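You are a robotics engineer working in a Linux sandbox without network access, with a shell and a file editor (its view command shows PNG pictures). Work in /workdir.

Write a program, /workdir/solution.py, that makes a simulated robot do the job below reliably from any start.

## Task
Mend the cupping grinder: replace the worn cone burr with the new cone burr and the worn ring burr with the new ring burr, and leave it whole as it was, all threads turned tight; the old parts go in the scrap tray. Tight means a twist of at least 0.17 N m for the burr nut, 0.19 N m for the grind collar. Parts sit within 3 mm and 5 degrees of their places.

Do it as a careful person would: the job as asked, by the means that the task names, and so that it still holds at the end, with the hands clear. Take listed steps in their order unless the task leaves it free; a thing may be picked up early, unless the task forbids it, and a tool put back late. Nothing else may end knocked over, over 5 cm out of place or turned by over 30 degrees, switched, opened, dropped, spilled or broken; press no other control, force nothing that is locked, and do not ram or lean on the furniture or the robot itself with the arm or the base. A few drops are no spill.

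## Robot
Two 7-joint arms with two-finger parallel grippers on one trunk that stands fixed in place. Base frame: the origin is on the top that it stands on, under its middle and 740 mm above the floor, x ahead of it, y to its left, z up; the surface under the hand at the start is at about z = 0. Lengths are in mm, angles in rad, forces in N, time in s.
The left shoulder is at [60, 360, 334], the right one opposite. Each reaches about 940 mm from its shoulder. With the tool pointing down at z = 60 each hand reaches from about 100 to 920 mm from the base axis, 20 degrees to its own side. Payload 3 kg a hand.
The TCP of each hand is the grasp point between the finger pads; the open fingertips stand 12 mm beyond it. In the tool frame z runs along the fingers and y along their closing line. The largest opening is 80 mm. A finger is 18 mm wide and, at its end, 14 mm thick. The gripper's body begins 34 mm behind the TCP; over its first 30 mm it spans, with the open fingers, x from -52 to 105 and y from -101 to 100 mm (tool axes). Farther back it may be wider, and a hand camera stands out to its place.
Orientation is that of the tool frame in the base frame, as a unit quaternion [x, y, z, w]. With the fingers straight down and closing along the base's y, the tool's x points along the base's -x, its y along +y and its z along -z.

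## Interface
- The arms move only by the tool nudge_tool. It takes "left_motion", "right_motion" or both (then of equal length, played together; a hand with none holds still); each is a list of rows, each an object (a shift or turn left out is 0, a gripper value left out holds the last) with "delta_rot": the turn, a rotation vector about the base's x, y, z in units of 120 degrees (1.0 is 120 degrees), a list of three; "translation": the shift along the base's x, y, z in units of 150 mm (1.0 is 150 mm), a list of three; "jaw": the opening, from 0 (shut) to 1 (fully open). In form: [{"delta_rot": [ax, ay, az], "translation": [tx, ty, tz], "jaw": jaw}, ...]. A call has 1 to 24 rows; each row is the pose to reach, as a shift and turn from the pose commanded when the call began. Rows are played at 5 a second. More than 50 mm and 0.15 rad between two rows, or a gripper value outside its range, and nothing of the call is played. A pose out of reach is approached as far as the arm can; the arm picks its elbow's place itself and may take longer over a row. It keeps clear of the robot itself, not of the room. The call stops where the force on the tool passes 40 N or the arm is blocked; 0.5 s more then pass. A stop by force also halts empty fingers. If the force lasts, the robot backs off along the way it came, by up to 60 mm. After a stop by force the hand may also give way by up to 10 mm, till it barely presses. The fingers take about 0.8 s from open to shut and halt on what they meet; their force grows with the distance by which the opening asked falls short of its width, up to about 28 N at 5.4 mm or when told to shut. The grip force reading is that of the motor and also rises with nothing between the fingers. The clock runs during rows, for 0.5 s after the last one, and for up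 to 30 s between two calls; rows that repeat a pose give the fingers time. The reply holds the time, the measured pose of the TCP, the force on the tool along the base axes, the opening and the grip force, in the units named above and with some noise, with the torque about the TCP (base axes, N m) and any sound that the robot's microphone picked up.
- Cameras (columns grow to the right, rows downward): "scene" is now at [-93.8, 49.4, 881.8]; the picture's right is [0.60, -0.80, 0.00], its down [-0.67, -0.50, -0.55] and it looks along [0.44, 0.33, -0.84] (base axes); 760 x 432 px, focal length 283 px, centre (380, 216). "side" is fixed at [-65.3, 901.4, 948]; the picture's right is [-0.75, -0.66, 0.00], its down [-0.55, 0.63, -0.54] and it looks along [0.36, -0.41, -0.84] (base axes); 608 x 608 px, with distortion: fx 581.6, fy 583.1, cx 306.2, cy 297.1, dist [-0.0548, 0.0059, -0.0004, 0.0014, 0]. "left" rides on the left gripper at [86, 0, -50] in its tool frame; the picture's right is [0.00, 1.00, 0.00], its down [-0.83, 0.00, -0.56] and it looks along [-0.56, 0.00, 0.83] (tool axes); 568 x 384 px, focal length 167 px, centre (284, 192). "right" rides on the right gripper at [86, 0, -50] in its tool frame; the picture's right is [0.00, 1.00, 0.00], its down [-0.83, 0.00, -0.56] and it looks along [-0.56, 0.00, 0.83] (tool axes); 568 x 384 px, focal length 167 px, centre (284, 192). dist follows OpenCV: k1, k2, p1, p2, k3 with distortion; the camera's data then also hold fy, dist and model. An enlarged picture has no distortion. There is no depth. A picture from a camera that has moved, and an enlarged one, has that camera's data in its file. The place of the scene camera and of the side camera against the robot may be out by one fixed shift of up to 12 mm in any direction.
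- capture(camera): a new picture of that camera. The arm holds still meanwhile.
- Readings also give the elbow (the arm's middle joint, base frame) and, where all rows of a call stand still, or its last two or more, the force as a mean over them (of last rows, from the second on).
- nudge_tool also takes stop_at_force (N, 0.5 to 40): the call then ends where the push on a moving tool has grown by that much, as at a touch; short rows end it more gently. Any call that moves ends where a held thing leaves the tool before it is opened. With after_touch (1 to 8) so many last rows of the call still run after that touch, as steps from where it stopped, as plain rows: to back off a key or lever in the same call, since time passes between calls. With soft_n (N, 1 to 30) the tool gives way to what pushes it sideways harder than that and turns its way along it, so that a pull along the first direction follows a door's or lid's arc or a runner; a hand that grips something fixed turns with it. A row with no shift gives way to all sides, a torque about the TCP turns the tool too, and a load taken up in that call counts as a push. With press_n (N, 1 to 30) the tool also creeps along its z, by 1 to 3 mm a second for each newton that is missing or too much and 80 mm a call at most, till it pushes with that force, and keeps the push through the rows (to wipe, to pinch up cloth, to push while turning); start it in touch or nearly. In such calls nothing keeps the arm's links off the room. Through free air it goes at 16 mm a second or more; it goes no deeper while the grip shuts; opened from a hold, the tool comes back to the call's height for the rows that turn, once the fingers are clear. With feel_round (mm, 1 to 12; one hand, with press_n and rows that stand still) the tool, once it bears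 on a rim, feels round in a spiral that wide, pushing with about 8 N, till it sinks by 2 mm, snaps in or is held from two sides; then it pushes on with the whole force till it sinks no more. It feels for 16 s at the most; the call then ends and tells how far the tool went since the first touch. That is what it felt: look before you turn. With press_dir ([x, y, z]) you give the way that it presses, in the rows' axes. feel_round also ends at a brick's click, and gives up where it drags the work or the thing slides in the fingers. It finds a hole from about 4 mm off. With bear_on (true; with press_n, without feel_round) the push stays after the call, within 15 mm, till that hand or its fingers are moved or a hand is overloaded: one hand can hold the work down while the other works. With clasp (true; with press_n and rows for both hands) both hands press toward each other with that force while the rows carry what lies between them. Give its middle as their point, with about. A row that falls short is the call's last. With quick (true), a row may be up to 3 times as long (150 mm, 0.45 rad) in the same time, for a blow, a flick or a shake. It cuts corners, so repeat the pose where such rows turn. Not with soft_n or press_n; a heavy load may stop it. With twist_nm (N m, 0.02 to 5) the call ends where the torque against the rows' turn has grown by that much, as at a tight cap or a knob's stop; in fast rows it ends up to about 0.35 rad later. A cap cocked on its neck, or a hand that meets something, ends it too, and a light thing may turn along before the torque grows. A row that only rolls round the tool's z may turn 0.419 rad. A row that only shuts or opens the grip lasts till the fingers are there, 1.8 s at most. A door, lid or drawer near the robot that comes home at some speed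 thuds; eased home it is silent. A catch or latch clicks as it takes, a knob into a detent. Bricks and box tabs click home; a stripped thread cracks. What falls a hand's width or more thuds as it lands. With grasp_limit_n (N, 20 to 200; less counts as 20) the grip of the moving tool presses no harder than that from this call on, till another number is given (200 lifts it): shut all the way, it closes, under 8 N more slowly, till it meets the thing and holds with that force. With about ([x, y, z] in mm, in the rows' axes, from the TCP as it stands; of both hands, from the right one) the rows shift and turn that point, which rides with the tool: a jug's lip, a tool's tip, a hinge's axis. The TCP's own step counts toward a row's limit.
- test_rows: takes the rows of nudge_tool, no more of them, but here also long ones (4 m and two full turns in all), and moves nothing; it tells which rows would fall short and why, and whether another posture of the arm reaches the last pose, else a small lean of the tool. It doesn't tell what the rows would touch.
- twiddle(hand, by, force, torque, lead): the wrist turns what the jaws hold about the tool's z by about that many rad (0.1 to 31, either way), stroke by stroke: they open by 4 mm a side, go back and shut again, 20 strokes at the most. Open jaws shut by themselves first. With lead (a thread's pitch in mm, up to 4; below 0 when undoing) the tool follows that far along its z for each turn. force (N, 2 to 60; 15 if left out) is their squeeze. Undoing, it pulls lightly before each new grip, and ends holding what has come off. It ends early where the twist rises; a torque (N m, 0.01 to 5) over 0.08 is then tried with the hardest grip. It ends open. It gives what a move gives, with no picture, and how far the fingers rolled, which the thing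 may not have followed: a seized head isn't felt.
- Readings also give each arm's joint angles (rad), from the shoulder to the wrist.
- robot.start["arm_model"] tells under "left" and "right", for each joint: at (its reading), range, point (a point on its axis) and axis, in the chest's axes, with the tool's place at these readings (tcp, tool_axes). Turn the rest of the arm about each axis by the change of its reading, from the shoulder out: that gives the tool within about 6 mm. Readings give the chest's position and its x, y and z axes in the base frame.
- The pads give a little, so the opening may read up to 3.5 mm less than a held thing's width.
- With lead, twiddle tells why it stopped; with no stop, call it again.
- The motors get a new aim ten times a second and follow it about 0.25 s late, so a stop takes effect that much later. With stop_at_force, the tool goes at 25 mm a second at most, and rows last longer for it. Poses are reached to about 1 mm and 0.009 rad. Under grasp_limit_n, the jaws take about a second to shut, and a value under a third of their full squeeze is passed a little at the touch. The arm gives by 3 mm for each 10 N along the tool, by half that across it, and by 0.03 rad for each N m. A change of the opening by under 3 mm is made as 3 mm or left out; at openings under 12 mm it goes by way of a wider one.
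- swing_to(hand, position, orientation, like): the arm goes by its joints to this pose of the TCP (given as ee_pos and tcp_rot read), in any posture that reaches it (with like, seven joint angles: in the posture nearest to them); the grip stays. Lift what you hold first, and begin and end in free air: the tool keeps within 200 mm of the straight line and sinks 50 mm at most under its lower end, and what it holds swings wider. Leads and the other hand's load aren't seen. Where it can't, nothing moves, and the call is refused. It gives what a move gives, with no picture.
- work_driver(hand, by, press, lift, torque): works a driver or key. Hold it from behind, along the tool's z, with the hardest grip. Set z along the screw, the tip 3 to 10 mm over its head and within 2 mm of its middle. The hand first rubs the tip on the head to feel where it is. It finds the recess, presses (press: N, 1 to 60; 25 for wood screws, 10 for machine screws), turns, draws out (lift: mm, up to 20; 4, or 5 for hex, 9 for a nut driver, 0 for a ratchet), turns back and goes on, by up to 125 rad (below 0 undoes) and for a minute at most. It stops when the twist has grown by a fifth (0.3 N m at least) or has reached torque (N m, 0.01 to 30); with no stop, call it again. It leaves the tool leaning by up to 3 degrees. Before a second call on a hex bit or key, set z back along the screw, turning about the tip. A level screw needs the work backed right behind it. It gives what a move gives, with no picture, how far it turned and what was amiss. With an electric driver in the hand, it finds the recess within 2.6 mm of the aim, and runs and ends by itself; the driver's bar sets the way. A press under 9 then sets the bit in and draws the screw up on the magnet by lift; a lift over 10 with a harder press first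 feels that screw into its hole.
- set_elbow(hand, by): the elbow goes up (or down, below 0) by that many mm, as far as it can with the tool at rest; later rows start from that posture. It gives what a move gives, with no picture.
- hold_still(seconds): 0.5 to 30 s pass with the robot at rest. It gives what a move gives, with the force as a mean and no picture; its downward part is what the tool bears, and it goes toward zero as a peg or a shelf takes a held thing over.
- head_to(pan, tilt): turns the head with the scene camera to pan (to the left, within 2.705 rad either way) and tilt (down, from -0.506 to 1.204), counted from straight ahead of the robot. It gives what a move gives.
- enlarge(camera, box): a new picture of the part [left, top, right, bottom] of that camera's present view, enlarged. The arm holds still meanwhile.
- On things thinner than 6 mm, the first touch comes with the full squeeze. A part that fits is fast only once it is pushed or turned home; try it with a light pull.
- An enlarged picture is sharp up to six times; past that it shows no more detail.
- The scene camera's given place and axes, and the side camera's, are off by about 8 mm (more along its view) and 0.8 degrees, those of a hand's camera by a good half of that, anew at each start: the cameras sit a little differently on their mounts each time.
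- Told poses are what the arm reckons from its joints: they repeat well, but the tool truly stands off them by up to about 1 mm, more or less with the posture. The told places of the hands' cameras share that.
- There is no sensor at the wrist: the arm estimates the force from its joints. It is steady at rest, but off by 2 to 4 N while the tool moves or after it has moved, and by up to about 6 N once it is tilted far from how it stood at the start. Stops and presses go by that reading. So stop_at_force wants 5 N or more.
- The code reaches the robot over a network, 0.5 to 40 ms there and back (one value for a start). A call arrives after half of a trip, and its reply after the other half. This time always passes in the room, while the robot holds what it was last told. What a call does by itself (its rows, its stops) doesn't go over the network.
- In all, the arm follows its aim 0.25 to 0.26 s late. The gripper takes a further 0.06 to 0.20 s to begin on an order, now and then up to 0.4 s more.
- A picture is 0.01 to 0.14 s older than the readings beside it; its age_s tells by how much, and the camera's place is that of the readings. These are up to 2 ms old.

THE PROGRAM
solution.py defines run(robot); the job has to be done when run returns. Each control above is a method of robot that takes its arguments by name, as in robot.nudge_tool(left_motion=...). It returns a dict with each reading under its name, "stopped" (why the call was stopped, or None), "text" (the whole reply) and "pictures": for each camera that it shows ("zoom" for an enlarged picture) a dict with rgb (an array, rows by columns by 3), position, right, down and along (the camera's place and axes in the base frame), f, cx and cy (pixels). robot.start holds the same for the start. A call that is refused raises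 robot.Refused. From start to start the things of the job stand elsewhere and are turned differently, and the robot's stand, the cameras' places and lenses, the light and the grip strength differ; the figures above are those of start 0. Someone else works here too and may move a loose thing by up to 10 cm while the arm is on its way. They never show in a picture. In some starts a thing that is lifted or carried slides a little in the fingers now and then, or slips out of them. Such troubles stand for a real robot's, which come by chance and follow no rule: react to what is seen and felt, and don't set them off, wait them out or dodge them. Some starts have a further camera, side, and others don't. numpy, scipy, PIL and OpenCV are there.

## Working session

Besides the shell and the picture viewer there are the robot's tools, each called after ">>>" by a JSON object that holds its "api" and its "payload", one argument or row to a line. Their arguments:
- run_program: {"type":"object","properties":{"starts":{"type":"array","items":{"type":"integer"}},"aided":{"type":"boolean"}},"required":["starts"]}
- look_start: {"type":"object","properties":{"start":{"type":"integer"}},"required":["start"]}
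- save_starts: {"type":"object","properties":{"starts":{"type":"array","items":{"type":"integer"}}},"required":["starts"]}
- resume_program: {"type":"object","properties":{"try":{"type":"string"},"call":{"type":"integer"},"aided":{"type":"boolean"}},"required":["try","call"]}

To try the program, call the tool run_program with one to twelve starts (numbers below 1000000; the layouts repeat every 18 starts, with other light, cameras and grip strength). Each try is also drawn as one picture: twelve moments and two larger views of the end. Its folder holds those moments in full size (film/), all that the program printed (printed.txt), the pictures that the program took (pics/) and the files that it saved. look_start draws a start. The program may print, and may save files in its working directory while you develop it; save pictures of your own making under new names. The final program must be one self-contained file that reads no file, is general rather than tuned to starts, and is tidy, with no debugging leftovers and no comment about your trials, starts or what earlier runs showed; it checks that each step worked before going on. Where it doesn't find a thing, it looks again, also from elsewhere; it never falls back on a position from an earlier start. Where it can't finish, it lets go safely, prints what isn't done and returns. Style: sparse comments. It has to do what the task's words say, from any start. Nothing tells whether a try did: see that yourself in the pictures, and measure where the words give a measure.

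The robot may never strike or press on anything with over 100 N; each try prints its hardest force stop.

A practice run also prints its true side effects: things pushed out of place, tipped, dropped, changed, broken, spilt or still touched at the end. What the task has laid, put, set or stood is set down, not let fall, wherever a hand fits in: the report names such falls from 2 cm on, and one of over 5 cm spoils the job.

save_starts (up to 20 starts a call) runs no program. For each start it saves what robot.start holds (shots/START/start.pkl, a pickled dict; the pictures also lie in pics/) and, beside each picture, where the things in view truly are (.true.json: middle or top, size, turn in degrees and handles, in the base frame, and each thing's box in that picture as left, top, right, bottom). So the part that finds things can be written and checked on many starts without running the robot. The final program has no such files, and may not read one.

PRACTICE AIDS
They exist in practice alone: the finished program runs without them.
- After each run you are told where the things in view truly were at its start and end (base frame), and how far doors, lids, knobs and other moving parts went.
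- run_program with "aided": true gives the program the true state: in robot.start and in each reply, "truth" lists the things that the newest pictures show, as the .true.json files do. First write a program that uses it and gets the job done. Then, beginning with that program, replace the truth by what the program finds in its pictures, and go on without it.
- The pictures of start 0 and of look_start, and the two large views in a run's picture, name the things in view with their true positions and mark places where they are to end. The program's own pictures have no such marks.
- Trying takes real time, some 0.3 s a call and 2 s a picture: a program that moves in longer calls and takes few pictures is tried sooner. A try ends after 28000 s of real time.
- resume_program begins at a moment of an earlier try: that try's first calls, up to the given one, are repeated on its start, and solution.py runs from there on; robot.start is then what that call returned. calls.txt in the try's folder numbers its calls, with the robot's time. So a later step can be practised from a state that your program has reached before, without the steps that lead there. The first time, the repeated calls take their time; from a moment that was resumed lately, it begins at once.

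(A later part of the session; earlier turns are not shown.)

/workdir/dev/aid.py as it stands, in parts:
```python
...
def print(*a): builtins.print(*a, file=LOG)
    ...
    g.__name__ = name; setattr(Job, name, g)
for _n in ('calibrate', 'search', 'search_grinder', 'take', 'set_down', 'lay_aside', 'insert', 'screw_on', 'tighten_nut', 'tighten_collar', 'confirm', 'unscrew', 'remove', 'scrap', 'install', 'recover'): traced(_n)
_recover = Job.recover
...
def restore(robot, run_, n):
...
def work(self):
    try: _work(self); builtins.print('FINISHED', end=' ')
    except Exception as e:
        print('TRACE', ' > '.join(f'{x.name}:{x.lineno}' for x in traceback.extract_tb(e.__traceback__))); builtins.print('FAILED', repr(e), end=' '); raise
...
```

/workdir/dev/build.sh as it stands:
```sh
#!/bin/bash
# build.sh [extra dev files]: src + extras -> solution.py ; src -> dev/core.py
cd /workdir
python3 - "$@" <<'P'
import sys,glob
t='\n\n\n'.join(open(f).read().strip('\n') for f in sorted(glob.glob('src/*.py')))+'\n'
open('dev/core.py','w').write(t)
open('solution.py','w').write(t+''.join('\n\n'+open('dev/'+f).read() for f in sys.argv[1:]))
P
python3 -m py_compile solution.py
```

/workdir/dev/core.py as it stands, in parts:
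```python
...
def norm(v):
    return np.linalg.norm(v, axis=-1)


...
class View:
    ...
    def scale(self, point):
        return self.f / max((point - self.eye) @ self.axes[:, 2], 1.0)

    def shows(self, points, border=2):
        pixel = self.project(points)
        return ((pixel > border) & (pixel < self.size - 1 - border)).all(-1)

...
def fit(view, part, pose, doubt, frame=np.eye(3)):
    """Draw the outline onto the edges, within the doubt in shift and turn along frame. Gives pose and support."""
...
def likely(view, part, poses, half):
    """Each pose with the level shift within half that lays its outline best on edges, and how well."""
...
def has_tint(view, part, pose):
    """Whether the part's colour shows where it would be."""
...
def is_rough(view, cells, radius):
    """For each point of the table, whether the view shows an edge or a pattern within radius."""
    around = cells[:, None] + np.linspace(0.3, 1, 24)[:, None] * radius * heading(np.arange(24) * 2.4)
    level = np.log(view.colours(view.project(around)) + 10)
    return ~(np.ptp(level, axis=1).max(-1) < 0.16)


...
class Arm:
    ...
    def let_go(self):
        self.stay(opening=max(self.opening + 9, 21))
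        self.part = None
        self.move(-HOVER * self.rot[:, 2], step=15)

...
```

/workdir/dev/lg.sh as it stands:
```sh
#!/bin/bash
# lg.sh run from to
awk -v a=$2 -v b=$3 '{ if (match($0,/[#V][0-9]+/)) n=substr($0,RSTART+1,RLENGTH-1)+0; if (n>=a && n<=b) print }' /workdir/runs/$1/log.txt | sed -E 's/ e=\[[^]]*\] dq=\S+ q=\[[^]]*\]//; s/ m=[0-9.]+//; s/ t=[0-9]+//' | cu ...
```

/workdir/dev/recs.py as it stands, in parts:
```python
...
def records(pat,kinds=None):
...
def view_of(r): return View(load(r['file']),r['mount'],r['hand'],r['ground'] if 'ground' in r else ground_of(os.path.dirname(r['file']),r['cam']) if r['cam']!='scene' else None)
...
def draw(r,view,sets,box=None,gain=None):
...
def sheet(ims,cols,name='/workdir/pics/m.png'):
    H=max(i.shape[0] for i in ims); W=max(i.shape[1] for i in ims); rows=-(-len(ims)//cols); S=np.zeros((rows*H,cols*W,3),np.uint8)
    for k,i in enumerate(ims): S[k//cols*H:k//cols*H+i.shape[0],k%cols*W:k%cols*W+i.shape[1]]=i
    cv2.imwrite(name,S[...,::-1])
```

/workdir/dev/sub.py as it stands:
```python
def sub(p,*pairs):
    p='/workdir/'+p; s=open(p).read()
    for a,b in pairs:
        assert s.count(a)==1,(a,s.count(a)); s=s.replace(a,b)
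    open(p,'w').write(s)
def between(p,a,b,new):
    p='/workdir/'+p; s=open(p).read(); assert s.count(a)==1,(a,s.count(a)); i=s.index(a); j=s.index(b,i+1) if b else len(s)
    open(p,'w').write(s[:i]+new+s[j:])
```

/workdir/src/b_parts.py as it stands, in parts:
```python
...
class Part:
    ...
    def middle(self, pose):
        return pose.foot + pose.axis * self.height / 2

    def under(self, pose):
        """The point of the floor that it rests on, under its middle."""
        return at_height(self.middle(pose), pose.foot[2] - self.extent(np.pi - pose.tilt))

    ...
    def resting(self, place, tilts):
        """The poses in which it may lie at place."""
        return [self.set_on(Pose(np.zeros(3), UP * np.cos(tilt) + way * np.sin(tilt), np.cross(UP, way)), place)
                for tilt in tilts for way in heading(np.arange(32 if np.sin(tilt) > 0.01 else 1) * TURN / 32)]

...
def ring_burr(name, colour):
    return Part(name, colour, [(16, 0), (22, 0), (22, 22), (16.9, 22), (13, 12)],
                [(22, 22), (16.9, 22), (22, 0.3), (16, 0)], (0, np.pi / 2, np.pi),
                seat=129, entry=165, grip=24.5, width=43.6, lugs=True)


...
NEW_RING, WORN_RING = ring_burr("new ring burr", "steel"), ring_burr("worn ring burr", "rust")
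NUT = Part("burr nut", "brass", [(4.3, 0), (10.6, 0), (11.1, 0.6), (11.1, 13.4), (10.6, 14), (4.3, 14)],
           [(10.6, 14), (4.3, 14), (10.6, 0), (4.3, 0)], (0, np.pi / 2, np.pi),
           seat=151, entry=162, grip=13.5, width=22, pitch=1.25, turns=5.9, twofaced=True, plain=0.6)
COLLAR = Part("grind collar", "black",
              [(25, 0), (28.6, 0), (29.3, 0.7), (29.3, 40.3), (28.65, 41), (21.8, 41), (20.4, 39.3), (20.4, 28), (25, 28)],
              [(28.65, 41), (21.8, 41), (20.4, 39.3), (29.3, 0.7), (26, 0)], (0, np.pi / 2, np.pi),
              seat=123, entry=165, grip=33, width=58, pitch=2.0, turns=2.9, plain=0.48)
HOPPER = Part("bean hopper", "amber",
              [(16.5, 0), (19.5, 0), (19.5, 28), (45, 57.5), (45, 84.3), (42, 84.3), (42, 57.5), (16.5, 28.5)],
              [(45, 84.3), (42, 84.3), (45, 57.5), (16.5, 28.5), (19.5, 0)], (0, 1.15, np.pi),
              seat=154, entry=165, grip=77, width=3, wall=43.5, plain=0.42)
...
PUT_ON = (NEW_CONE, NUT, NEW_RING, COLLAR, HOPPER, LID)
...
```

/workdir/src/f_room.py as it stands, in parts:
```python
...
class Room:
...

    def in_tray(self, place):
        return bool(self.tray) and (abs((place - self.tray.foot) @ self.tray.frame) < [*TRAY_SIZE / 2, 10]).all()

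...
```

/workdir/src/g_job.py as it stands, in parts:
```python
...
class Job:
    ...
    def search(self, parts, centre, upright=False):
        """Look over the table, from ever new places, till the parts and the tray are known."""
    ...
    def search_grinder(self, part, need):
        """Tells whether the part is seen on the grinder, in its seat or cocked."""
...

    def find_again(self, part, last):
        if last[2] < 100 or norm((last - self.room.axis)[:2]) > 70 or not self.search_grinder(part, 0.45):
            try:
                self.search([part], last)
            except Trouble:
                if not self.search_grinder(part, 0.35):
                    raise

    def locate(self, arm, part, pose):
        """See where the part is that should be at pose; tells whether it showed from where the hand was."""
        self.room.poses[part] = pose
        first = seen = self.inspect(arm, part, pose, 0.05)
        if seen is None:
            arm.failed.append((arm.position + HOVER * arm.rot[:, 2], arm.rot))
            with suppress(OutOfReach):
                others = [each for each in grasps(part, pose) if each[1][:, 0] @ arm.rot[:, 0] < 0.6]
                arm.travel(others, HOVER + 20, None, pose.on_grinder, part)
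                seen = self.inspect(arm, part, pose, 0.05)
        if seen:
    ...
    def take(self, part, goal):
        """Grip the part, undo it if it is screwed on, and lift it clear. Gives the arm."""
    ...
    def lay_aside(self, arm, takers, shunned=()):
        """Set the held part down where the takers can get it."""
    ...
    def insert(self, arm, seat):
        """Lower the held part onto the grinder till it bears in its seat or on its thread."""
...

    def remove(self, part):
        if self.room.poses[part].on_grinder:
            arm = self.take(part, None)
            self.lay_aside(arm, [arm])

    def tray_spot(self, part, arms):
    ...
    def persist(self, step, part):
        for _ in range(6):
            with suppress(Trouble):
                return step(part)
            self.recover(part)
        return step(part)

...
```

```bash
cd /workdir; cat dev/fake.py; for f in runs/0{2[8-9],3*,4*}_start*/log.txt; do awk -v f=$f '/left the tool/{s=$0; sub(/ e=.* q=\[[^]]*\]/,"",s); getline; getline; split(f,a,"/"); print a[2], $2,$3,$4, substr(s,1,60)}' $f; done | cut -c1-150
```

```text
"""Kinematic stand-in for the robot: checks logic and planner only."""
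import sys,json,glob,pickle,time,traceback
import core
from core import *
np.set_printoptions(precision=1,suppress=True,linewidth=170)
class Fake:
    class Refused(Exception): pass
    def __init__(s,n):
        s.start=pickle.load(open(f'/workdir/shots/{n}/start.pkl','rb')); s.r=dict(s.start); s.t=0; s.calls=0; s.swings=0
        L=[((356,400),(181,697),(368,564),(320,207)),((306,50),(297,242),(221,179),(237,-217)),((306,50),(221,166),(195,332),(295,-187)),((306,50),(124,158),(264,195),(292,-187)),((356,100),(454,126),(311,246),(342,-199)),((356,100),(280,305),(167,455),(392,-239)),((356,0),(250,151),(405,105),(219,-202)),((356,100),(353,357),(371,287),(219,-216)),((306,50),(303,245),(204,256),(191,-250)),((356,0),(235,125),(402,294),(284,-196)),((356,0),(365,124),(230,135),(330,-184)),((356,200),(313,520),(97,481),(414,-77)),((356,0),(414,215),(186,196),(284,-248)),((256,50),(304,398),(72,114),(137,-220)),((356,50),(319,269),(256,200),(356,-227)),((356,100),(238,259),(215,436),(288,-199)),((306,350),(49,661),(374,550),(249,144)),((306,150),(96,157),(251,315),(247,-153))][n%18]
        G,c,r,t=[at_height(x,0) for x in L]; s.G=G
        T={}
        for f in glob.glob(f'/workdir/shots/{n}/pics/*.true.json'):
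            for x in json.load(open(f))['things']: T[x['name']]=x
        lf=T.get('grinder leaflet') or {0:dict(centre=G+[258,35,0],yaw=-98),2:dict(centre=G+[185,-97,0],yaw=-94),4:dict(centre=G+[261,37,0],yaw=-97),12:dict(centre=G+[207,-80,0],yaw=-96)}[n%18]; b=heading(np.radians(lf['yaw']+90))
        s.leaf=(at_height(lf['centre'],0)-96.5*b,b); s.tray=Pose(t,UP,heading(np.radians(T['scrap tray']['yaw'])))
        s.P={p:Pose(G+p.seat*UP,lug=heading(np.pi/2)) for p in TAKE_OFF}; s.P[NEW_CONE]=Pose(c); s.P[NEW_RING]=Pose(r,lug=heading(n*0.7))
        s.ch={h:Chain(s.start['arm_model'][h],np.array(s.start['chest position'])) for h in('left','right')}
        s.q={h:np.array(s.start[h+'_joint angles']) for h in s.ch}; s.held={h:None for h in s.ch}; s.fast={NUT:1,COLLAR:1}
    def pose(s,h): _,_,p,R=s.ch[h].forward(s.q[h]); return p[0],R[0]
    def reply(s,stopped=None):
        s.calls+=1
        for h in s.ch:
            p,R=s.pose(h); s.r.update({h+'_ee_pos':p,h+'_tcp_rot':Rotation.from_matrix(R).as_quat(),h+'_joint angles':s.q[h]})
            if s.held[h]: s.P[s.held[h][0]]=s.held[h][1].moved(R,p)
        s.r['stopped']=stopped; s.r['text']=''; s.r['time']=s.t; return dict(s.r)
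    def drop(s,h):
        if s.held[h]:
            part=s.held[h][0]; P=s.P[part]
            u=part.under(P); r=min(part.rests,key=lambda r:abs(r-P.tilt)); way=unit(at_height(P.axis,0))
            s.P[part]=part.set_on(Pose(P.foot,UP*np.cos(r)+way*np.sin(r),unit(at_height(P.lug,0))),u)
        s.held[h]=None
    def swing_to(s,hand,position,orientation,like):
        s.t+=abs(s.q[hand]-like).max()/0.7+0.8; s.swings+=1; s.q[hand]=np.array(like); return s.reply()
    def capture(s,camera): return {'pictures':s.start['pictures']}
    def head_to(s,pan,tilt): return s.reply()
    def enlarge(s,camera,box):
        s.calls+=1; p=dict(s.start['pictures'][camera]); k=p['rgb'].shape[0]/(box[3]-box[1])
        if camera!='scene':
            c=[a for a in s.room.arms if a.name==camera][0].camera; p.update(position=c.eye,right=c.axes[:,0],down=c.axes[:,1],along=c.axes[:,2])
        p.update(f=p['f']*k,cx=(p['cx']-box[0])*k,cy=(p['cy']-box[1])*k,rgb=p['rgb']*0+100); return {'pictures':{'zoom':p}}
    def nudge_tool(s,left_motion=None,right_motion=None,stop_at_force=None,twist_nm=None,**kw):
        h='left' if left_motion else 'right'; rows=left_motion or right_motion; p0,R0=s.pose(h); s.t+=0.5; s.r[h+'_torque']=[0,0,0]
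        assert len(rows)<=24; last=np.zeros(3); lastr=np.zeros(3)
        for row in rows:
            s.t+=0.2; d=np.array(row['translation'])*150; rv=np.array(row['delta_rot'])*TURN/3; assert norm(d-last)<=50 and norm(rv-lastr)<0.419
            p=p0+d; R=Rotation.from_rotvec(rv).as_matrix()@R0; stop=None
            if 'jaw' in row:
                s.t+=0.3; s.r[h+'_opening']=row['jaw']*80; s.drop(h)
                if row['jaw']==0:
                    for part,P in sorted(s.P.items(),key=lambda x:x[0].width):
                        l=P.moved(R.T,-R.T@p)
                        c,w,wall=part.hold(P,R)
                        if part.name=='burr nut' and P.askew: c=part.middle(P)
                        if norm(c-wall*R[:,1]-p)<12 and abs((c-wall*R[:,1]-p)@R[:,1])<3 and not (part.lugs and NUT in s.P and False): s.held[h]=(part,l); s.r[h+'_opening']=w
            if s.held[h]:
                part,l=s.held[h]; P=l.moved(R,p); on=norm((P.foot-s.G)[:2])<5; entry=part.seat+(6.5 if part.pitch and P.tilt<1 else 0); floor=entry if on else 4 if norm(P.foot-s.tray.foot)<60 else 0
                if part.pitch and on and P.tilt<1 and s.P[part].foot[2]<entry+0.01 and (abs(rv[2])>1e-6 or s.P[part].foot[2]<entry-0.01):
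                    z=s.P[part].foot[2]+(rv-lastr)[2]*part.pitch/TURN
                    if z<part.seat-0.05: z=part.seat; stop=twist_nm and 'twist'; s.r[h+'_torque']=[0,0,0.5]
                    p[2]+=z-P.foot[2]
                elif part.under(P)[2]<floor: p[2]+=floor-part.under(P)[2]; stop=stop_at_force and 'force'
            q=s.q[h].copy(); w=s.ch[h].forward(q)[1][6,0]; q[6]+=(rv-lastr)@w
            for _ in range(4):
                pts,ax,t,Rt=s.ch[h].forward(q); J=np.vstack([np.cross(ax[:,0],t-pts[:,0]).T/200,ax[:,0].T])
                q=np.clip(q+np.linalg.pinv(J)@np.r_[(p-t[0])/200,turn_of(R@Rt[0].T)],s.ch[h].low,s.ch[h].high)
            s.q[h]=q; last,lastr=d,rv; s.reply(); s.calls-=1
            if stop: break
        return s.reply(stop)
def stubs(m,F):
    def fp(view,part,poses,half,need):
        P=F.P[part]; P=m.Pose(P.foot.copy(),P.axis.copy(),P.lug.copy())
        if view.shows(part.middle(P),5) and any(abs(part.middle(P)-part.middle(p))[:2].max()<half and abs(P.foot[2]-p.foot[2])<30 and abs(P.tilt-p.tilt)<0.3 for p in poses): return P
    m.find_part=fp; m.find_lugs=lambda v,p,g:p; m.support=lambda *a:1
    m.find_held=lambda v,part,p:p; m.find_leaflet=lambda v,a:F.leaf
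    m.find_tray=lambda v,near,half:m.Pose(F.tray.foot,UP,F.tray.lug) if v.shows(F.tray.foot+62*heading(np.arange(6))).all() else None
    m.is_rough=lambda v,c,r:(c[:,1]<F.G[1]-440) if r<10 else np.array([min(norm(x-at_height(P.foot,0)) for P in F.P.values())<50 for x in c])
    m.Job.tighten_nut=m.Job.tighten_collar=lambda self,arm,foot:(arm.roll(-3,1.25),True)[1]
    m.solve_mount=lambda s,h:(np.zeros(6),s[0][1],np.zeros((len(s),3)))
def go(n,verbose,tip=None):
    F=Fake(n); stubs(core,F)
    J=Job(F); F.room=J.room; t0=time.process_time(); log=[]
    def wrapm(name):
        f=getattr(J,name)
        def g(*a,**k):
            r=f(*a,**k); arm=J.room.active
            if name=='survey': log.append(f'survey t={F.t:.0f} '+''.join(a.name[0] for a in J.room.arms if a.axis is not None))
            if name=='take': log.append(f'{a[0].name.split()[1]}:{r.name[0]}'+('L%.1f'%angle_between(r.held.axis,-UP))*int(angle_between(r.held.axis,-UP)>.1)+'F'*int(abs(r.joints[4])>1.6))
            if name=='set_down': log.append(str(a[1][:2].astype(int)))
            if name=='recover': log.append('RECOVER')
            if name=='lay_aside' and tip and (rest:=tip.pop(part_[0],None)):
                P=F.P[part_[0]]; F.P[part_[0]]=part_[0].resting(part_[0].under(P)+[20,30,0],[part_[0].rests[rest]])[0 if rest==2 else n]
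            if name=='take': part_[:]=[a[0]]
            if verbose: print(name,[getattr(x,'name',x) for x in a],f't={F.t:.0f}',arm.joints)
            return r
        setattr(J,name,g)
    part_=[None]
    for m in ('survey','take','set_down','insert','screw_on','recover','lay_aside'): wrapm(m)
    try: J.work(); res='OK'
    except Exception as e:
        res=repr(e)
        if verbose or not isinstance(e,Trouble): traceback.print_exc()
    print(n,res,f't={F.t:.0f} calls={F.calls} swings={F.swings} cpu={time.process_time()-t0:.0f}',' '.join(log),flush=True)
if __name__=='__main__':
    import os
    for n in sys.argv[1:]: go(int(n),len(sys.argv)==2,{COLLAR:2,NUT:1+int(n)%2,HOPPER:1+int(n)%2} if os.environ.get('TIP') else None)
028_start82 ['burr nut'] #282   #282 t=431 l swing e=[-84.1 -4.3 -2.5] dq=1.15 p=[270.2 -4
029_start82 ['burr nut'] #311   #311 t=504 r n5 d=[0.0 0.0 50.0] rz=0.00 p=[91.4 -3.4 60.3
029_start82 ['burr nut'] #783   #783 t=1124 r n3 d=[0.0 0.0 30.6] rz=0.00 p=[356.3 1.6 200
031_start106 ['new ring burr']   #430 t=682 l swing p=[407.9 540.2 156.5] yaw=-0.66 tilt=0.
031_start121 ['new cone burr']   #274 t=443 l n5 d=[0.0 0.0 50.0] rz=0.00 p=[304.4 397.1 74
032_start142 ['burr nut'] #262   #262 t=417 r swing p=[359.9 351.5 213.5] yaw=-2.66 tilt=0.
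032_start142 ['new ring burr']   #604 t=945 r n5 d=[0.0 0.0 50.0] rz=0.00 p=[345.9 148.8 61
033_start175 ['hopper lid'] #494   #494 t=776 r n5 d=[0.0 0.0 50.0] rz=0.00 p=[417.9 -310.3 7
034_start163 ['worn cone burr']   #235 t=372 l n5 d=[0.0 0.0 58.0] rz=0.00 p=[306.6 50.0 201
034_start163 ['new cone burr']   #280 t=460 r swing p=[310.0 205.0 136.6] yaw=1.70 tilt=0.0
034_start172 ['grind collar'] #114   #114 t=168 l n5 d=[0.0 0.0 56.4] rz=0.00 p=[354.9 -0.4 207
034_start172 ['burr nut'] #223   #223 t=364 l swing p=[377.2 220.1 63.6] yaw=0.00 tilt=0.00
034_start172 ['worn cone burr']   #239 t=395 l n5 d=[0.0 0.0 58.0] rz=0.00 p=[354.7 -1.2 195
038_start185 ['burr nut'] #279   #279 t=439 r swing p=[381.8 194.5 199.2] yaw=0.79 tilt=0.0
038_start400016 ['new cone burr']   #263 t=401 r n5 d=[0.0 0.0 50.0] rz=0.00 p=[220.7 165.1 73
038_start400020 ['burr nut'] #273   #273 t=424 l n5 d=[0.0 0.0 50.0] rz=0.00 p=[176.9 -59.7 63
038_start400021 ['worn cone burr']   #235 t=360 l n5 d=[0.0 0.0 58.0] rz=0.00 p=[356.8 101.0 21
038_start400022 ['new cone burr']   #264 t=412 r swing p=[304.0 244.5 194.8] yaw=1.05 tilt=0.0
038_start400022 ['new ring burr']   #469 t=726 r n5 d=[0.0 0.0 50.0] rz=0.00 p=[204.4 257.0 70
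039_start400032 ['grind collar'] #438   #438 t=667 l swing p=[396.9 106.5 124.0] yaw=0.78 tilt=0.0
040_start500001 ['new ring burr']   #391 t=590 l swing p=[425.3 437.4 118.8] yaw=-1.93 tilt=0.
040_start500002 ['new ring burr']   #430 t=665 l swing p=[401.1 517.6 99.3] yaw=-0.72 tilt=0.0
040_start500002 ['hopper lid'] #566   #566 t=880 r swing p=[325.8 -30.6 75.8] yaw=0.79 tilt=0.00
040_start500009 ['worn ring burr']   #140 t=225 l n6 d=[0.0 0.0 61.0] rz=0.00 p=[356.2 100.5 21
040_start500009 ['burr nut'] #225   #225 t=371 l swing p=[377.9 137.0 280.6] yaw=1.19 tilt=0.0
```

```bash
cd /workdir; python3 - <<'P'
import sys; sys.path.insert(0,'dev')
from sub import sub
sub('src/b_parts.py',
('''    return Part(name, colour, [(16, 0), (22, 0), (22, 22), (16.9, 22), (13, 12)],
                [(22, 22), (16.9, 22), (22, 0.3), (16, 0)], (0, np.pi / 2, np.pi),''',
'''    return Part(name, colour, [(16.35, 0), (20.85, 0), (22, 1.2), (22, 22), (16.9, 22), (13.4, 11)],
                [(22, 22), (16.9, 22), (20.85, 0), (16.35, 0), (13.4, 11)], (0, np.pi / 2, np.pi),'''))
sub('src/g_job.py',
('''    def find_again(self, part, last):
        if last[2] < 100 or norm((last - self.room.axis)[:2]) > 70 or not self.search_grinder(part, 0.45):
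            try:
                self.search([part], last)
            except Trouble:
                if not self.search_grinder(part, 0.35):
                    raise
''','''    def find_again(self, part, last):
        """Find a part that has gone from last; parts that may hide it, or that crowd it, are moved away."""
        room = self.room
        if last[2] > 100 and norm((last - room.axis)[:2]) < 70 and self.search_grinder(part, 0.45):
            return
        try:
            self.search([part], last)
        except Trouble:
            if self.search_grinder(part, 0.35):
                return
            for hollow in room.loose((HOPPER, COLLAR)):
                self.persist(self.shift, hollow)
            self.search([part], last)
        for other in room.loose(PUT_ON):
            apart = norm(other.under(room.poses[other]) - part.under(room.poses[part]))
            if other is not part and other.height > part.height and apart < other.radius + other.height:
                self.persist(self.shift, other)
'''),
('''    def remove(self, part):
        if self.room.poses[part].on_grinder:
            arm = self.take(part, None)
            self.lay_aside(arm, [arm])
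''','''    def shift(self, part):
        before = self.room.poses[part].foot
        arm = self.take(part, None)
        self.lay_aside(arm, [arm], [before])

    def remove(self, part):
        if self.room.poses[part].on_grinder:
            self.shift(part)
'''))
sub('src/f_room.py',
('''    def in_tray(self, place):''','''    def loose(self, parts):
        return [part for part in parts if part in self.poses and not self.poses[part].on_grinder]

    def in_tray(self, place):'''))
P
grep -n "^install\|^remove\|^scrap" runs/040_start500001/log.txt runs/040_start500009/log.txt; sed -n 222,228p runs/040_start500009/calls.txt | cut -c1-200;  sed -n 388,396p runs/040_start500001/calls.txt | cut -c1-200
```

```text
runs/040_start500001/log.txt:71:remove ['hopper lid'] #52 real=142 cpu=14
runs/040_start500001/log.txt:93:remove ['bean hopper'] #70 real=176 cpu=16
runs/040_start500001/log.txt:115:remove ['grind collar'] #88 real=219 cpu=20
runs/040_start500001/log.txt:162:scrap ['worn ring burr'] #130 real=342 cpu=23
runs/040_start500001/log.txt:193:remove ['burr nut'] #154 real=409 cpu=35
runs/040_start500001/log.txt:269:scrap ['worn cone burr'] #225 real=589 cpu=37
runs/040_start500001/log.txt:308:install ['new cone burr'] #256 real=701 cpu=54
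runs/040_start500001/log.txt:329:install ['burr nut'] #274 real=734 cpu=57
runs/040_start500001/log.txt:437:install ['new ring burr'] #377 real=946 cpu=59
runs/040_start500009/log.txt:74:remove ['hopper lid'] #55 real=155 cpu=15
runs/040_start500009/log.txt:95:remove ['bean hopper'] #72 real=194 cpu=17
runs/040_start500009/log.txt:117:remove ['grind collar'] #90 real=249 cpu=21
runs/040_start500009/log.txt:163:scrap ['worn ring burr'] #131 real=381 cpu=27
runs/040_start500009/log.txt:185:scrap ['worn ring burr'] #146 real=458 cpu=50
runs/040_start500009/log.txt:208:remove ['burr nut'] #164 real=518 cpu=62
222 365.8 s nudge_tool
223 366.9 s nudge_tool
224 366.9 s enlarge
225 370.9 s swing_to
226 372.2 s nudge_tool
227 373.5 s nudge_tool
228 375.7 s swing_to
388 584.6 s nudge_tool
389 586.1 s nudge_tool
390 586.2 s enlarge
391 590.0 s swing_to
392 591.3 s nudge_tool
393 592.6 s nudge_tool
394 595.2 s swing_to
395 595.2 s enlarge
396 597.8 s enlarge
```

```bash
cd /workdir; cat > dev/res.py <<'P'
CASES = {370.9: ('040_start500009', 164, NUT, 4), 590.0: ('040_start500001', 377, NEW_RING, 1)}
def main(robot):
    RUN, STATE, PART, count = CASES[min(CASES, key=lambda t: abs(t - robot.start['time']))]
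    job = restore(robot, RUN, STATE); r = job.room
    for a in r.arms: a.target = a.position, a.rot
    r.active = min(r.arms, key=lambda a: -abs(a.joints - a.parked).max())
    job.survey = lambda: None
    r.poses.pop(PART, None)
    last = r.active.position
    r.active.let_go()
    job.find_again(PART, last)
    job.steps = job.steps[:count]
    job.work()
P
sed -i "s/'install', 'recover')/'install', 'recover', 'shift')/" dev/aid.py; dev/build.sh aid.py res.py
```

```text
(no output)
```

>>> {"api": "resume_program", "payload": {
  "try": "040_start500001",
  "call": 391,
  "aided": true
}}

```text
start 500001: the program ran to its end; ended at 626 s after 24 calls; force stops 0; side effects: none; picture: runs/041_start500001/film.png
truly, at the start (base frame, mm): new cone burr middle [238.0, 259.0, 11.0], turned 115.0 degrees; new ring burr middle [215.0, 436.0, 11.0], turned 36.0 degrees; bean hopper middle [356.0, 100.0, 196.0], turned -90.0 degrees; hopper lid middle [356.0, 100.0, 245.0], turned -90.0 degrees; grind collar middle [356.0, 100.0, 144.0], turned -90.0 degrees; scrap tray top [288.0, -199.0, 4.0], turned -98.0 degrees; grinder leaflet middle [587.0, -20.0, 133.0], turned -94.0 degrees
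truly, at the end (base frame, mm): new cone burr middle [356.0, 100.0, 140.0], turned -36.0 degrees; new ring burr middle [356.0, 100.0, 140.0], turned 90.0 degrees; bean hopper middle [197.0, -39.0, 42.0], turned 59.0 degrees; hopper lid middle [156.0, 100.0, 14.0], turned -120.0 degrees; burr nut middle [356.0, 100.0, 158.0], turned 57.0 degrees; grind collar middle [356.0, 261.0, 21.0], turned -67.0 degrees; worn cone burr middle [294.0, -170.0, 15.0], turned -53.0 degrees; worn ring burr middle [284.0, -222.0, 15.0], turned 105.0 degrees; scrap tray top [288.0, -199.0, 4.0], turned -98.0 degrees; grinder leaflet middle [587.0, -20.0, 133.0], turned -94.0 degrees; scrap tray middle [288.0, -199.0, 11.0], turned -98.0 degrees
FINISHED 401 calls, real 768
```

>>> {"api": "resume_program", "payload": {
  "try": "040_start500009",
  "call": 225,
  "aided": true
}}

```text
start 500009: the program ran to its end; ended at 1158 s after 456 calls; force stops 0; side effects: none; picture: runs/042_start500009/film.png
truly, at the start (base frame, mm): new cone burr middle [280.0, 305.0, 11.0], turned -77.0 degrees; new ring burr middle [167.0, 455.0, 11.0], turned -27.0 degrees; bean hopper middle [356.0, 100.0, 196.0], turned -90.0 degrees; hopper lid middle [356.0, 100.0, 245.0], turned -90.0 degrees; grind collar middle [356.0, 100.0, 144.0], turned -90.0 degrees; scrap tray top [392.0, -239.0, 4.0], turned -64.0 degrees; grinder leaflet middle [598.0, 169.0, 133.0], turned -87.0 degrees
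truly, at the end (base frame, mm): new cone burr middle [356.0, 100.0, 140.0], turned -159.0 degrees; new ring burr middle [167.0, 455.0, 11.0], turned -27.0 degrees; bean hopper middle [537.0, -161.0, 42.0], turned 60.0 degrees; hopper lid middle [277.0, -81.0, 14.0], turned -120.0 degrees; burr nut middle [356.0, 100.0, 158.0], turned -128.0 degrees; grind collar middle [416.0, -60.0, 21.0], turned -117.0 degrees; worn cone burr middle [407.0, -266.0, 15.0], turned -135.0 degrees; worn ring burr middle [388.0, -218.0, 15.0], turned -165.0 degrees; scrap tray top [392.0, -239.0, 4.0], turned -64.0 degrees; grinder leaflet middle [598.0, 169.0, 133.0], turned -87.0 degrees; scrap tray middle [392.0, -239.0, 11.0], turned -64.0 degrees
FINISHED 616 calls, real 1513 #298 not found: burr nut
```

```bash
cd /workdir; dev/lg.sh 041_start500001 0 999 200; grep -n "^[a-z]" runs/042_start500009/log.txt | cut -c1-120 | head -60
```

```text
  #379 l n2 d=[0.0 0.0 0.0] rz=0.00 jaw=21 p=[420.5 438.1 115.0] yaw=-1.94 tilt=0.37 F=[-2.6 1.0 2.6] Tz=-0.08 o=21.0 g=0  
  #380 l n4 d=[-17.3 -5.9 46.6] rz=0.00 p=[403.5 432.0 162.1] yaw=-1.94 tilt=0.37 F=[0.4 2.0 0.9] Tz=-0.26 o=21.0 g=0  
search ['', '[420.5 438.1 115.1]'] #380 real=733 cpu=1
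  #381 l swing p=[418.1 477.7 360.2] yaw=-1.50 tilt=0.00 F=[-1.5 1.5 0.0] Tz=-0.06 o=21.0 g=0  
  V382 new ring burr n=676 half=18 s=0.87/0.3 got=[490.2 496.7 10.9] tilt=1 truth=[491.0 494.0 11.0] yaw=29 tilt=0 err=[-0.8 2.7 -0.1]
  V383 new ring burr n=35 half=18 s=0.89/0.52 got=[490.2 496.7 11.2] tilt=1 truth=[491.0 494.0 11.0] yaw=29 tilt=0 err=[-0.8 2.7 0.2]
  V383 lugs 30 truth=29.0
confirm ['new ring burr', ''] #383 real=739 cpu=4
  #384 l swing p=[421.3 487.6 360.2] yaw=-3.02 tilt=0.00 F=[-0.9 1.9 1.4] Tz=0.03 o=21.0 g=0  
  V385 new ring burr n=35 half=18 s=0.92/0.52 got=[491.6 496.5 11.5] tilt=0 truth=[491.0 494.0 11.0] yaw=29 tilt=0 err=[0.6 2.5 0.5]
  V385 lugs 29 truth=29.0
install ['new ring burr'] #385 real=743 cpu=4
take ['new ring burr', ''] #385 real=743 cpu=4
  #386 l swing p=[491.7 495.8 74.1] yaw=-2.88 tilt=0.00 F=[-1.0 2.5 -0.7] Tz=-0.08 o=21.0 g=0  
  V387 new ring burr n=35 half=18 s=0.86/0.47000000000000003 got=[490.9 495.1 11.6] tilt=0 truth=[491.0 494.0 11.0] yaw=29 tilt=0 err=[-0.1 1.1 0.6]
  V387 lugs 29 truth=29.0
  #388 l n2 d=[0.0 0.0 0.0] rz=0.00 jaw=58 p=[491.7 495.7 74.2] yaw=-2.88 tilt=0.00 F=[-1.0 2.6 -0.7] Tz=-0.09 o=58.0 g=0  
  #389 l n1 d=[-0.7 -1.4 -28.0] rz=-0.00 p=[491.1 494.4 46.5] yaw=-2.88 tilt=0.00 F=[-1.9 1.7 0.6] Tz=0.03 o=58.0 g=0  
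  #390 l n6 d=[0.0 0.0 -22.0] rz=0.00 stop_=7 p=[490.8 494.0 24.4] yaw=-2.88 tilt=0.00 F=[-0.5 1.7 0.7] Tz=-0.05 o=58.0 g=0  
  #391 l n2 d=[0.0 0.0 0.0] rz=0.00 jaw=0 p=[491.7 494.3 24.4] yaw=-2.88 tilt=0.00 F=[-0.8 1.8 0.7] Tz=-0.07 o=43.4 g=45  
  #392 l n5 d=[0.0 0.0 50.0] rz=0.00 p=[490.9 494.3 74.0] yaw=-2.88 tilt=0.00 F=[0.3 3.7 -2.8] Tz=-0.05 o=43.4 g=45  
  V393 held new ring burr s=0.85 moved=[0.7 -0.6 -0.6] tilt=0.2 (was 0.0) err=[0.1 -0.9 -0.2] [491.0 494.0 61.0] yaw=29 tilt=0 lug=-151
insert ['left', ''] #393 real=753 cpu=6
  #394 l swing p=[356.0 101.6 263.7] yaw=-1.82 tilt=0.01 F=[0.1 1.9 -2.0] Tz=-0.07 o=43.4 g=45  
  #395 l swing p=[356.5 101.1 213.2] yaw=-1.82 tilt=0.01 F=[-2.1 1.2 0.0] Tz=0.01 o=43.4 g=44  
  V396 held new ring burr s=0.79 moved=[0.7 -0.2 0.3] tilt=0.2 (was 0.1) err=[1.0 0.3 -0.1] [356.0 101.0 200.0] yaw=90 tilt=0 lug=-90
  #397 l n1 d=[-0.1 -0.9 -19.7] rz=-0.00 p=[356.1 99.8 194.3] yaw=-1.82 tilt=0.01 F=[0.0 1.3 0.3] Tz=-0.01 o=43.4 g=45  
  #398 l n22 d=[0.0 0.0 -44.0] rz=0.00 stop_=7 p=[355.9 99.9 153.7] yaw=-1.82 tilt=0.01 F=[1.0 2.5 1.8] Tz=0.03 o=43.4 g=45 TOUCH 
  #399 l n2 d=[0.0 0.0 0.0] rz=0.00 jaw=52 p=[355.9 99.9 153.7] yaw=-1.82 tilt=0.01 F=[0.9 2.6 1.4] Tz=0.03 o=52.4 g=0  
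  #400 l n4 d=[-0.2 0.2 50.0] rz=0.00 p=[355.7 100.5 203.5] yaw=-1.82 tilt=0.01 F=[-0.9 1.9 -0.6] Tz=-0.11 o=52.4 g=0  
  V401 new ring burr n=1 half=18 s=0.65/0.35000000000000003 got=[356.0 101.0 140.3] tilt=1 truth=[356.0 100.0 140.0] yaw=90 tilt=0 err=[0.0 1.0 0.3]
  V401 lugs 90 truth=90.0
3:search_grinder ['burr nut', ''] #167 real=436 cpu=1
8:search ['', '[377.5 136.8 279.1]'] #175 real=464 cpu=10
101:search_grinder ['burr nut', ''] #298 real=814 cpu=129
107:shift ['bean hopper'] #307 real=842 cpu=138
108:take ['bean hopper', ''] #307 real=842 cpu=138
121:lay_aside ['left', '', ''] #319 real=865 cpu=140
125:set_down ['left', '[536.5 -160.2 0.0]'] #322 real=879 cpu=142
132:shift ['grind collar'] #328 real=890 cpu=142
133:take ['grind collar', ''] #328 real=890 cpu=142
148:lay_aside ['right', '', ''] #342 real=918 cpu=145
152:set_down ['right', '[416.5 -60.2 0.0]'] #345 real=929 cpu=146
159:search ['', '[377.5 136.8 279.1]'] #351 real=939 cpu=147
220:confirm ['burr nut', ''] #431 real=1147 cpu=207
225:remove ['burr nut'] #435 real=1153 cpu=208
226:scrap ['worn cone burr'] #435 real=1153 cpu=208
227:take ['worn cone burr', ''] #435 real=1162 cpu=216
239:search ['', '[392.2 -237.5 0.0]'] #446 real=1195 cpu=224
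244:set_down ['left', '[405.4 -263.9 4.0]'] #450 real=1203 cpu=225
252:search ['', '[389.0 -238.0 0.0]'] #457 real=1212 cpu=226
255:install ['new cone burr'] #459 real=1215 cpu=226
256:take ['new cone burr', ''] #459 real=1215 cpu=226
272:insert ['right', ''] #474 real=1241 cpu=228
281:install ['burr nut'] #482 real=1257 cpu=229
282:take ['burr nut', ''] #482 real=1257 cpu=229
300:lay_aside ['left', '', ''] #499 real=1290 cpu=235
306:set_down ['left', '[396.5 279.8 0.0]'] #504 real=1311 cpu=237
316:take ['burr nut', ''] #513 real=1325 cpu=238
326:insert ['left', ''] #522 real=1338 cpu=240
333:screw_on ['left', 'burr nut', '[355.6 100.9 151.0]'] #528 real=1353 cpu=240
374:tighten_nut ['left', '[355.6 100.9 151.0]'] #568 real=1443 cpu=240
```

```bash
cd /workdir; dev/lg.sh 042_start500009 351 460 170 | grep -v "s=0.00" | head -110
```

```text
  V351 grind collar n=35 half=18 s=0.62/0.43 got=[416.7 -60.6 21.2] tilt=0 truth=[416.0 -60.0 21.0] yaw=-117 tilt=0 err=[0.7 -0.6 0.2]
search ['', '[377.5 136.8 279.1]'] #351 real=939 cpu=147
  #352 r swing p=[415.8 156.7 359.9] yaw=2.88 tilt=0.00 F=[-0.5 0.6 -1.2] Tz=-0.03 o=67.8 g=0  
  #359 r swing p=[190.4 114.6 360.5] yaw=-2.82 tilt=0.00 F=[0.2 1.6 -0.6] Tz=-0.08 o=67.8 g=0  
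  #366 r swing p=[255.8 -83.1 359.8] yaw=1.56 tilt=0.01 F=[-0.1 2.3 -0.2] Tz=-0.02 o=67.8 g=0  
  #369 r swing p=[375.8 -541.9 416.2] yaw=0.18 tilt=0.01 F=[0.2 1.6 -0.5] Tz=-0.06 o=67.8 g=0  
  #370 r swing p=[-100.7 -709.7 471.7] yaw=-1.20 tilt=0.00 F=[-0.3 0.9 0.1] Tz=0.06 o=67.8 g=0  
  #371 l swing p=[295.9 779.6 423.2] yaw=-0.20 tilt=0.00 F=[-0.6 0.3 0.4] Tz=-0.14 o=20.9 g=0  
  #372 l swing p=[528.1 417.4 360.2] yaw=-1.59 tilt=0.00 F=[-0.4 0.5 0.9] Tz=-0.08 o=20.9 g=0  
  #375 l swing p=[501.4 275.0 399.9] yaw=-1.81 tilt=0.00 F=[0.1 1.1 1.4] Tz=-0.03 o=20.9 g=0  
  #376 l swing p=[542.9 -156.9 360.3] yaw=-2.25 tilt=0.00 F=[0.5 1.3 1.8] Tz=0.00 o=20.9 g=0  
  #380 l swing p=[553.3 -87.0 360.2] yaw=0.29 tilt=0.00 F=[0.2 0.4 0.2] Tz=0.00 o=20.9 g=0  
  #382 l swing p=[176.0 -51.9 360.6] yaw=-3.01 tilt=0.00 F=[0.1 0.3 0.4] Tz=-0.02 o=20.9 g=0  
  #384 l swing p=[400.5 339.0 372.7] yaw=-2.57 tilt=0.01 F=[0.3 0.8 1.9] Tz=-0.10 o=20.9 g=0  
  #385 l swing p=[162.9 602.3 360.2] yaw=-2.14 tilt=0.00 F=[0.6 1.0 0.4] Tz=-0.01 o=20.9 g=0  
  #387 l swing p=[510.5 374.6 424.5] yaw=-2.42 tilt=0.11 F=[-1.3 0.9 1.8] Tz=0.01 o=20.9 g=0  
  #388 l swing p=[346.7 -222.2 360.1] yaw=-2.76 tilt=0.00 F=[-1.1 -0.4 1.9] Tz=0.00 o=20.9 g=0  
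  #396 l swing p=[412.9 185.3 359.5] yaw=-2.65 tilt=0.01 F=[-1.1 -1.2 -0.1] Tz=0.03 o=20.9 g=0  
  #401 l swing p=[233.7 40.3 359.6] yaw=-1.92 tilt=0.01 F=[0.4 0.5 1.3] Tz=0.01 o=20.9 g=0  
  #404 l swing p=[297.2 -92.6 360.1] yaw=0.17 tilt=0.00 F=[-0.3 1.8 0.6] Tz=-0.05 o=20.9 g=0  
  #406 l swing p=[503.9 535.0 360.2] yaw=-1.42 tilt=0.00 F=[0.6 -1.2 1.5] Tz=-0.07 o=20.9 g=0  
  #409 l swing p=[510.4 360.0 399.9] yaw=-1.81 tilt=0.00 F=[0.3 0.6 1.4] Tz=-0.11 o=20.9 g=0  
  #410 l swing p=[557.8 -110.5 359.7] yaw=-2.58 tilt=0.00 F=[0.0 1.0 1.2] Tz=-0.09 o=20.9 g=0  
  #412 l swing p=[147.3 101.4 359.4] yaw=2.24 tilt=0.00 F=[-0.5 0.6 2.1] Tz=0.01 o=20.9 g=0  
  #414 l swing p=[563.0 -112.6 360.1] yaw=0.45 tilt=0.00 F=[0.9 0.7 1.6] Tz=0.00 o=20.9 g=0  
  #417 l swing p=[398.3 -202.0 360.2] yaw=-0.14 tilt=0.00 F=[0.3 -0.2 1.3] Tz=0.02 o=20.9 g=0  
  #419 l swing p=[291.8 -25.6 399.9] yaw=-0.14 tilt=0.00 F=[-0.4 -0.7 0.1] Tz=-0.17 o=20.9 g=0  
  #420 l swing p=[143.0 49.2 172.3] yaw=-1.87 tilt=0.89 F=[0.6 0.2 2.1] Tz=-0.33 o=20.9 g=0  
  #421 l swing p=[118.0 63.2 322.5] yaw=2.30 tilt=0.52 F=[0.0 -0.4 -0.8] Tz=-0.22 o=20.9 g=0  
  #422 l swing p=[26.9 -82.2 360.2] yaw=2.92 tilt=0.01 F=[0.6 0.6 -0.2] Tz=-0.10 o=20.9 g=0  
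  #424 l swing p=[343.1 1.1 222.3] yaw=2.85 tilt=0.01 F=[0.2 0.2 1.4] Tz=0.05 o=20.9 g=0  
  #425 l swing p=[440.6 273.3 149.9] yaw=-3.11 tilt=0.51 F=[-0.1 1.0 -0.1] Tz=-0.24 o=20.9 g=0  
  #426 l swing p=[396.3 524.7 229.6] yaw=-2.60 tilt=0.70 F=[-0.3 -0.2 0.7] Tz=-0.08 o=20.9 g=0  
  #427 l swing p=[104.2 624.9 479.7] yaw=-1.74 tilt=0.01 F=[0.6 1.8 -0.4] Tz=-0.11 o=20.9 g=0  
  #428 l swing p=[103.9 624.3 360.3] yaw=-1.73 tilt=0.00 F=[-0.2 0.5 1.2] Tz=0.00 o=20.9 g=0  
  V430 burr nut n=3289 half=18 s=0.57/0.3 got=[375.3 420.4 12.3] tilt=40 truth=[375.0 418.0 11.0] yaw=115 tilt=90 err=[0.3 2.4 1.3]
  V431 burr nut n=35 half=18 s=0.87/0.6 got=[374.9 422.0 12.5] tilt=90 truth=[375.0 418.0 11.0] yaw=115 tilt=90 err=[-0.1 4.0 1.5]
confirm ['burr nut', ''] #431 real=1147 cpu=207
  #432 l swing p=[414.6 430.4 359.8] yaw=-2.92 tilt=0.00 F=[0.1 1.1 0.8] Tz=-0.03 o=20.9 g=0  
  V433 burr nut n=35 half=18 s=0.59/0.6 got=None truth=[375.0 418.0 11.0] yaw=115 tilt=90 err=
  #434 l swing p=[510.7 507.7 359.4] yaw=-2.58 tilt=0.00 F=[-0.5 0.3 1.7] Tz=-0.02 o=20.9 g=0  
  V435 burr nut n=35 half=18 s=0.80/0.6 got=[377.9 419.6 12.8] tilt=90 truth=[375.0 418.0 11.0] yaw=115 tilt=90 err=[2.9 1.6 1.8]
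remove ['burr nut'] #435 real=1153 cpu=208
scrap ['worn cone burr'] #435 real=1153 cpu=208
take ['worn cone burr', ''] #435 real=1162 cpu=216
  #436 l swing p=[355.6 99.6 203.5] yaw=2.88 tilt=0.01 F=[0.4 0.2 0.2] Tz=0.00 o=20.9 g=0  
  V437 worn cone burr n=1 half=18 s=0.76/0.35000000000000003 got=[356.2 100.6 141.3] tilt=1 truth=[356.0 100.0 140.0] yaw=-90 tilt=0 err=[0.2 0.6 1.3]
  #438 l n2 d=[0.0 0.0 0.0] rz=0.00 jaw=32 p=[356.9 100.0 203.7] yaw=2.88 tilt=0.00 F=[0.3 0.7 0.8] Tz=0.11 o=31.9 g=0  
  #439 l n1 d=[-0.2 0.8 -28.0] rz=-0.00 p=[356.3 100.5 174.9] yaw=2.88 tilt=0.00 F=[-0.1 1.1 1.5] Tz=0.09 o=31.9 g=0  
  #440 l n6 d=[0.0 0.0 -22.0] rz=0.00 stop_=7 p=[356.7 100.5 152.9] yaw=2.88 tilt=0.00 F=[-0.3 0.0 0.4] Tz=-0.04 o=31.9 g=0  
  #441 l n2 d=[0.0 0.0 0.0] rz=0.00 jaw=0 p=[356.8 100.2 153.1] yaw=2.88 tilt=0.00 F=[-0.5 -1.2 1.0] Tz=-0.04 o=17.2 g=44  
  #442 l n5 d=[0.0 0.0 58.0] rz=0.00 p=[356.0 100.9 211.2] yaw=2.88 tilt=0.00 F=[-0.6 1.1 -0.5] Tz=-0.05 o=17.2 g=44  
  V443 held worn cone burr s=0.83 moved=[0.0 -0.8 -0.4] tilt=0.3 (was 0.0) err=[0.4 -1.0 -0.5] [355.0 101.0 198.0] yaw=-90 tilt=0 lug=-90
  #444 l swing p=[406.4 -265.1 77.2] yaw=2.09 tilt=0.01 F=[0.1 0.5 -0.1] Tz=0.06 o=17.2 g=44  
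  V445 held worn cone burr s=0.84 moved=[-1.6 -0.3 0.3] tilt=0.7 (was 0.5) err=[-1.1 -0.0 -0.2] [406.0 -264.0 64.0] yaw=-135 tilt=1 lug=-135
  V446 tray None ([392.0, -239.0, 4.0], 116.0)
search ['', '[392.2 -237.5 0.0]'] #446 real=1195 cpu=224
  #447 l swing p=[454.3 -261.0 360.4] yaw=2.51 tilt=0.00 F=[-0.6 1.4 0.9] Tz=-0.10 o=17.2 g=44  
  V448 tray ('[389.0 -238.0 0.0]', 117) ([392.0, -239.0, 4.0], 116.0)
  #449 l swing p=[406.8 -265.7 78.0] yaw=2.10 tilt=0.00 F=[-1.6 1.4 1.6] Tz=0.03 o=17.2 g=44  
  V450 held worn cone burr s=0.89 moved=[-0.3 -0.6 0.1] tilt=0.4 (was 0.4) err=[-1.9 -0.0 0.1] [407.0 -265.0 65.0] yaw=-135 tilt=0 lug=-135
set_down ['left', '[405.4 -263.9 4.0]'] #450 real=1203 cpu=225
  #451 l n1 d=[0.2 -0.3 -24.9] rz=0.00 p=[406.9 -266.5 52.9] yaw=2.10 tilt=0.00 F=[0.0 0.7 1.1] Tz=-0.05 o=17.2 g=44  
  #452 l n6 d=[0.0 0.0 -21.0] rz=0.00 stop_=7 p=[407.4 -266.3 32.3] yaw=2.10 tilt=0.00 F=[0.1 0.4 0.1] Tz=-0.04 o=17.2 g=44  
  #453 l n6 d=[0.0 0.0 -12.0] rz=0.00 stop_=7 p=[407.1 -266.3 28.1] yaw=2.10 tilt=0.00 F=[-0.6 0.4 1.7] Tz=-0.05 o=17.2 g=45 TOUCH 
  #454 l n2 d=[0.0 0.0 0.0] rz=0.00 jaw=26 p=[407.1 -266.3 28.1] yaw=2.10 tilt=0.00 F=[-0.4 0.2 1.3] Tz=-0.06 o=26.2 g=0  
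  #455 l n4 d=[0.0 0.1 50.0] rz=0.00 p=[407.0 -266.1 78.2] yaw=2.10 tilt=0.00 F=[-0.9 2.0 0.8] Tz=-0.14 o=26.2 g=0  
  V456 worn cone burr n=35 half=18 s=0.91/0.47000000000000003 got=[406.5 -265.2 16.1] tilt=0 truth=[407.0 -266.0 15.0] yaw=-135 tilt=0 err=[-0.5 0.8 1.1]
  V457 tray None ([392.0, -239.0, 4.0], 116.0)
search ['', '[389.0 -238.0 0.0]'] #457 real=1212 cpu=226
  #458 l swing p=[410.0 -302.0 359.8] yaw=2.12 tilt=0.00 F=[0.0 0.9 0.2] Tz=-0.16 o=26.2 g=0  
  V459 tray ('[390.5 -237.0 0.0]', 117) ([392.0, -239.0, 4.0], 116.0)
install ['new cone burr'] #459 real=1215 cpu=226
take ['new cone burr', ''] #459 real=1215 cpu=226
  #460 l swing p=[559.9 36.6 493.9] yaw=3.01 tilt=0.01 F=[-0.4 1.0 1.6] Tz=-0.06 o=26.2 g=0  
```

```bash
cd /workdir; cat > dev/t5.py <<'P'
from recs import *
ims=[]
for r in records('042_start500009',['part']):
    if r['part']=='burr nut' and 351<r['n']<431 and r['t']:
        c=np.array(r['t']['centre'],float); d=norm(r['places'][:,:2]-c[:2]).min(); v=view_of(r)
        print(r['n'],'s %.2f'%r['s'],'nearest cell %.0f'%d,'shows',v.shows(c),'scale %.2f'%v.scale(c),'eye',v.eye)
        if d<25:
            ims.append(draw(r,v,[],(c,45)))
            cells=r['places']; cells=cells[norm(cells[:,:2]-c[:2])<45]; print('  rough',is_rough(v,cells,22))
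            poses=[p for cell in r['places'][is_rough(v,r['places'],22)] for p in NUT.resting(cell,(np.pi/2,))]
            L=sorted(likely(v,NUT,poses,18),key=itemgetter(1),reverse=True)
            print('  ',len(L),[(k,round(float(m),2),bool(has_tint(v,NUT,p)),round(fit(v,NUT,p,(3,3,2,.03,.03,.1))[1],2)) for k,(p,m) in enumerate(L) if norm(NUT.middle(p)-c)<12][:6], 'top',L[0][1],L[min(199,len(L)-1)][1])
sheet(ims,4)
P
cd dev; OMP_NUM_THREADS=1 python3 t5.py
```

```text
353 s 0.00 nearest cell 11 shows True scale 1.09 eye [501.23 135.44 414.19]
  rough [ True  True False  True]
   1312 [(0, 0.67, False, 0.59), (1, 0.67, False, 0.64), (3, 0.62, False, 0.7), (5, 0.61, False, 0.68), (30, 0.5, False, 0.54), (37, 0.49, False, 0.41)] top 0.6686192 0.32974008
357 s 0.00 nearest cell 19 shows True scale 1.06 eye [501.53 135.04 414.19]
  rough [ True  True False]
   352 [(0, 0.63, False, 0.73), (1, 0.62, False, 0.72), (2, 0.6, False, 0.63), (3, 0.59, False, 0.58), (6, 0.47, False, 0.59), (7, 0.46, False, 0.55)] top 0.6266165 0.07479062
358 s 0.00 nearest cell 148 shows True scale 1.37 eye [501.53 135.04 414.19]
373 s 0.00 nearest cell 153 shows True scale 1.09 eye [526.62 503.78 415.61]
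374 s 0.00 nearest cell 123 shows True scale 1.04 eye [526.52 503.78 415.71]
397 s 0.00 nearest cell 11 shows True scale 1.33 eye [487.1  228.92 415.41]
  rough [ True False  True]
   960 [(0, 0.61, False, 0.47), (1, 0.6, False, 0.45), (2, 0.59, False, 0.64), (3, 0.59, False, 0.64), (6, 0.51, False, 0.46), (7, 0.51, False, 0.48)] top 0.60867333 0.2890568
399 s 0.00 nearest cell 19 shows True scale 1.06 eye [487.2  228.92 415.51]
  rough [ True  True  True  True]
   576 [(0, 0.62, False, 0.67), (1, 0.59, False, 0.68), (2, 0.58, False, 0.62), (3, 0.57, False, 0.62), (36, 0.43, False, 0.58), (37, 0.42, False, 0.58)] top 0.6181895 0.22104976
407 s 0.00 nearest cell 122 shows True scale 1.11 eye [488.42 620.19 415.41]
408 s 0.00 nearest cell 141 shows True scale 1.00 eye [488.52 619.98 415.41]
430 s 0.57 nearest cell 11 shows True scale 1.16 eye [114.71 710.53 414.91]
  rough [ True False False  True  True  True  True]
   1056 [(0, 0.57, False, 0.85), (1, 0.56, False, 0.86), (2, 0.56, False, 0.85), (3, 0.55, False, 0.86), (4, 0.53, False, 0.79), (5, 0.52, False, 0.79)] top 0.567214 0.23884282
```

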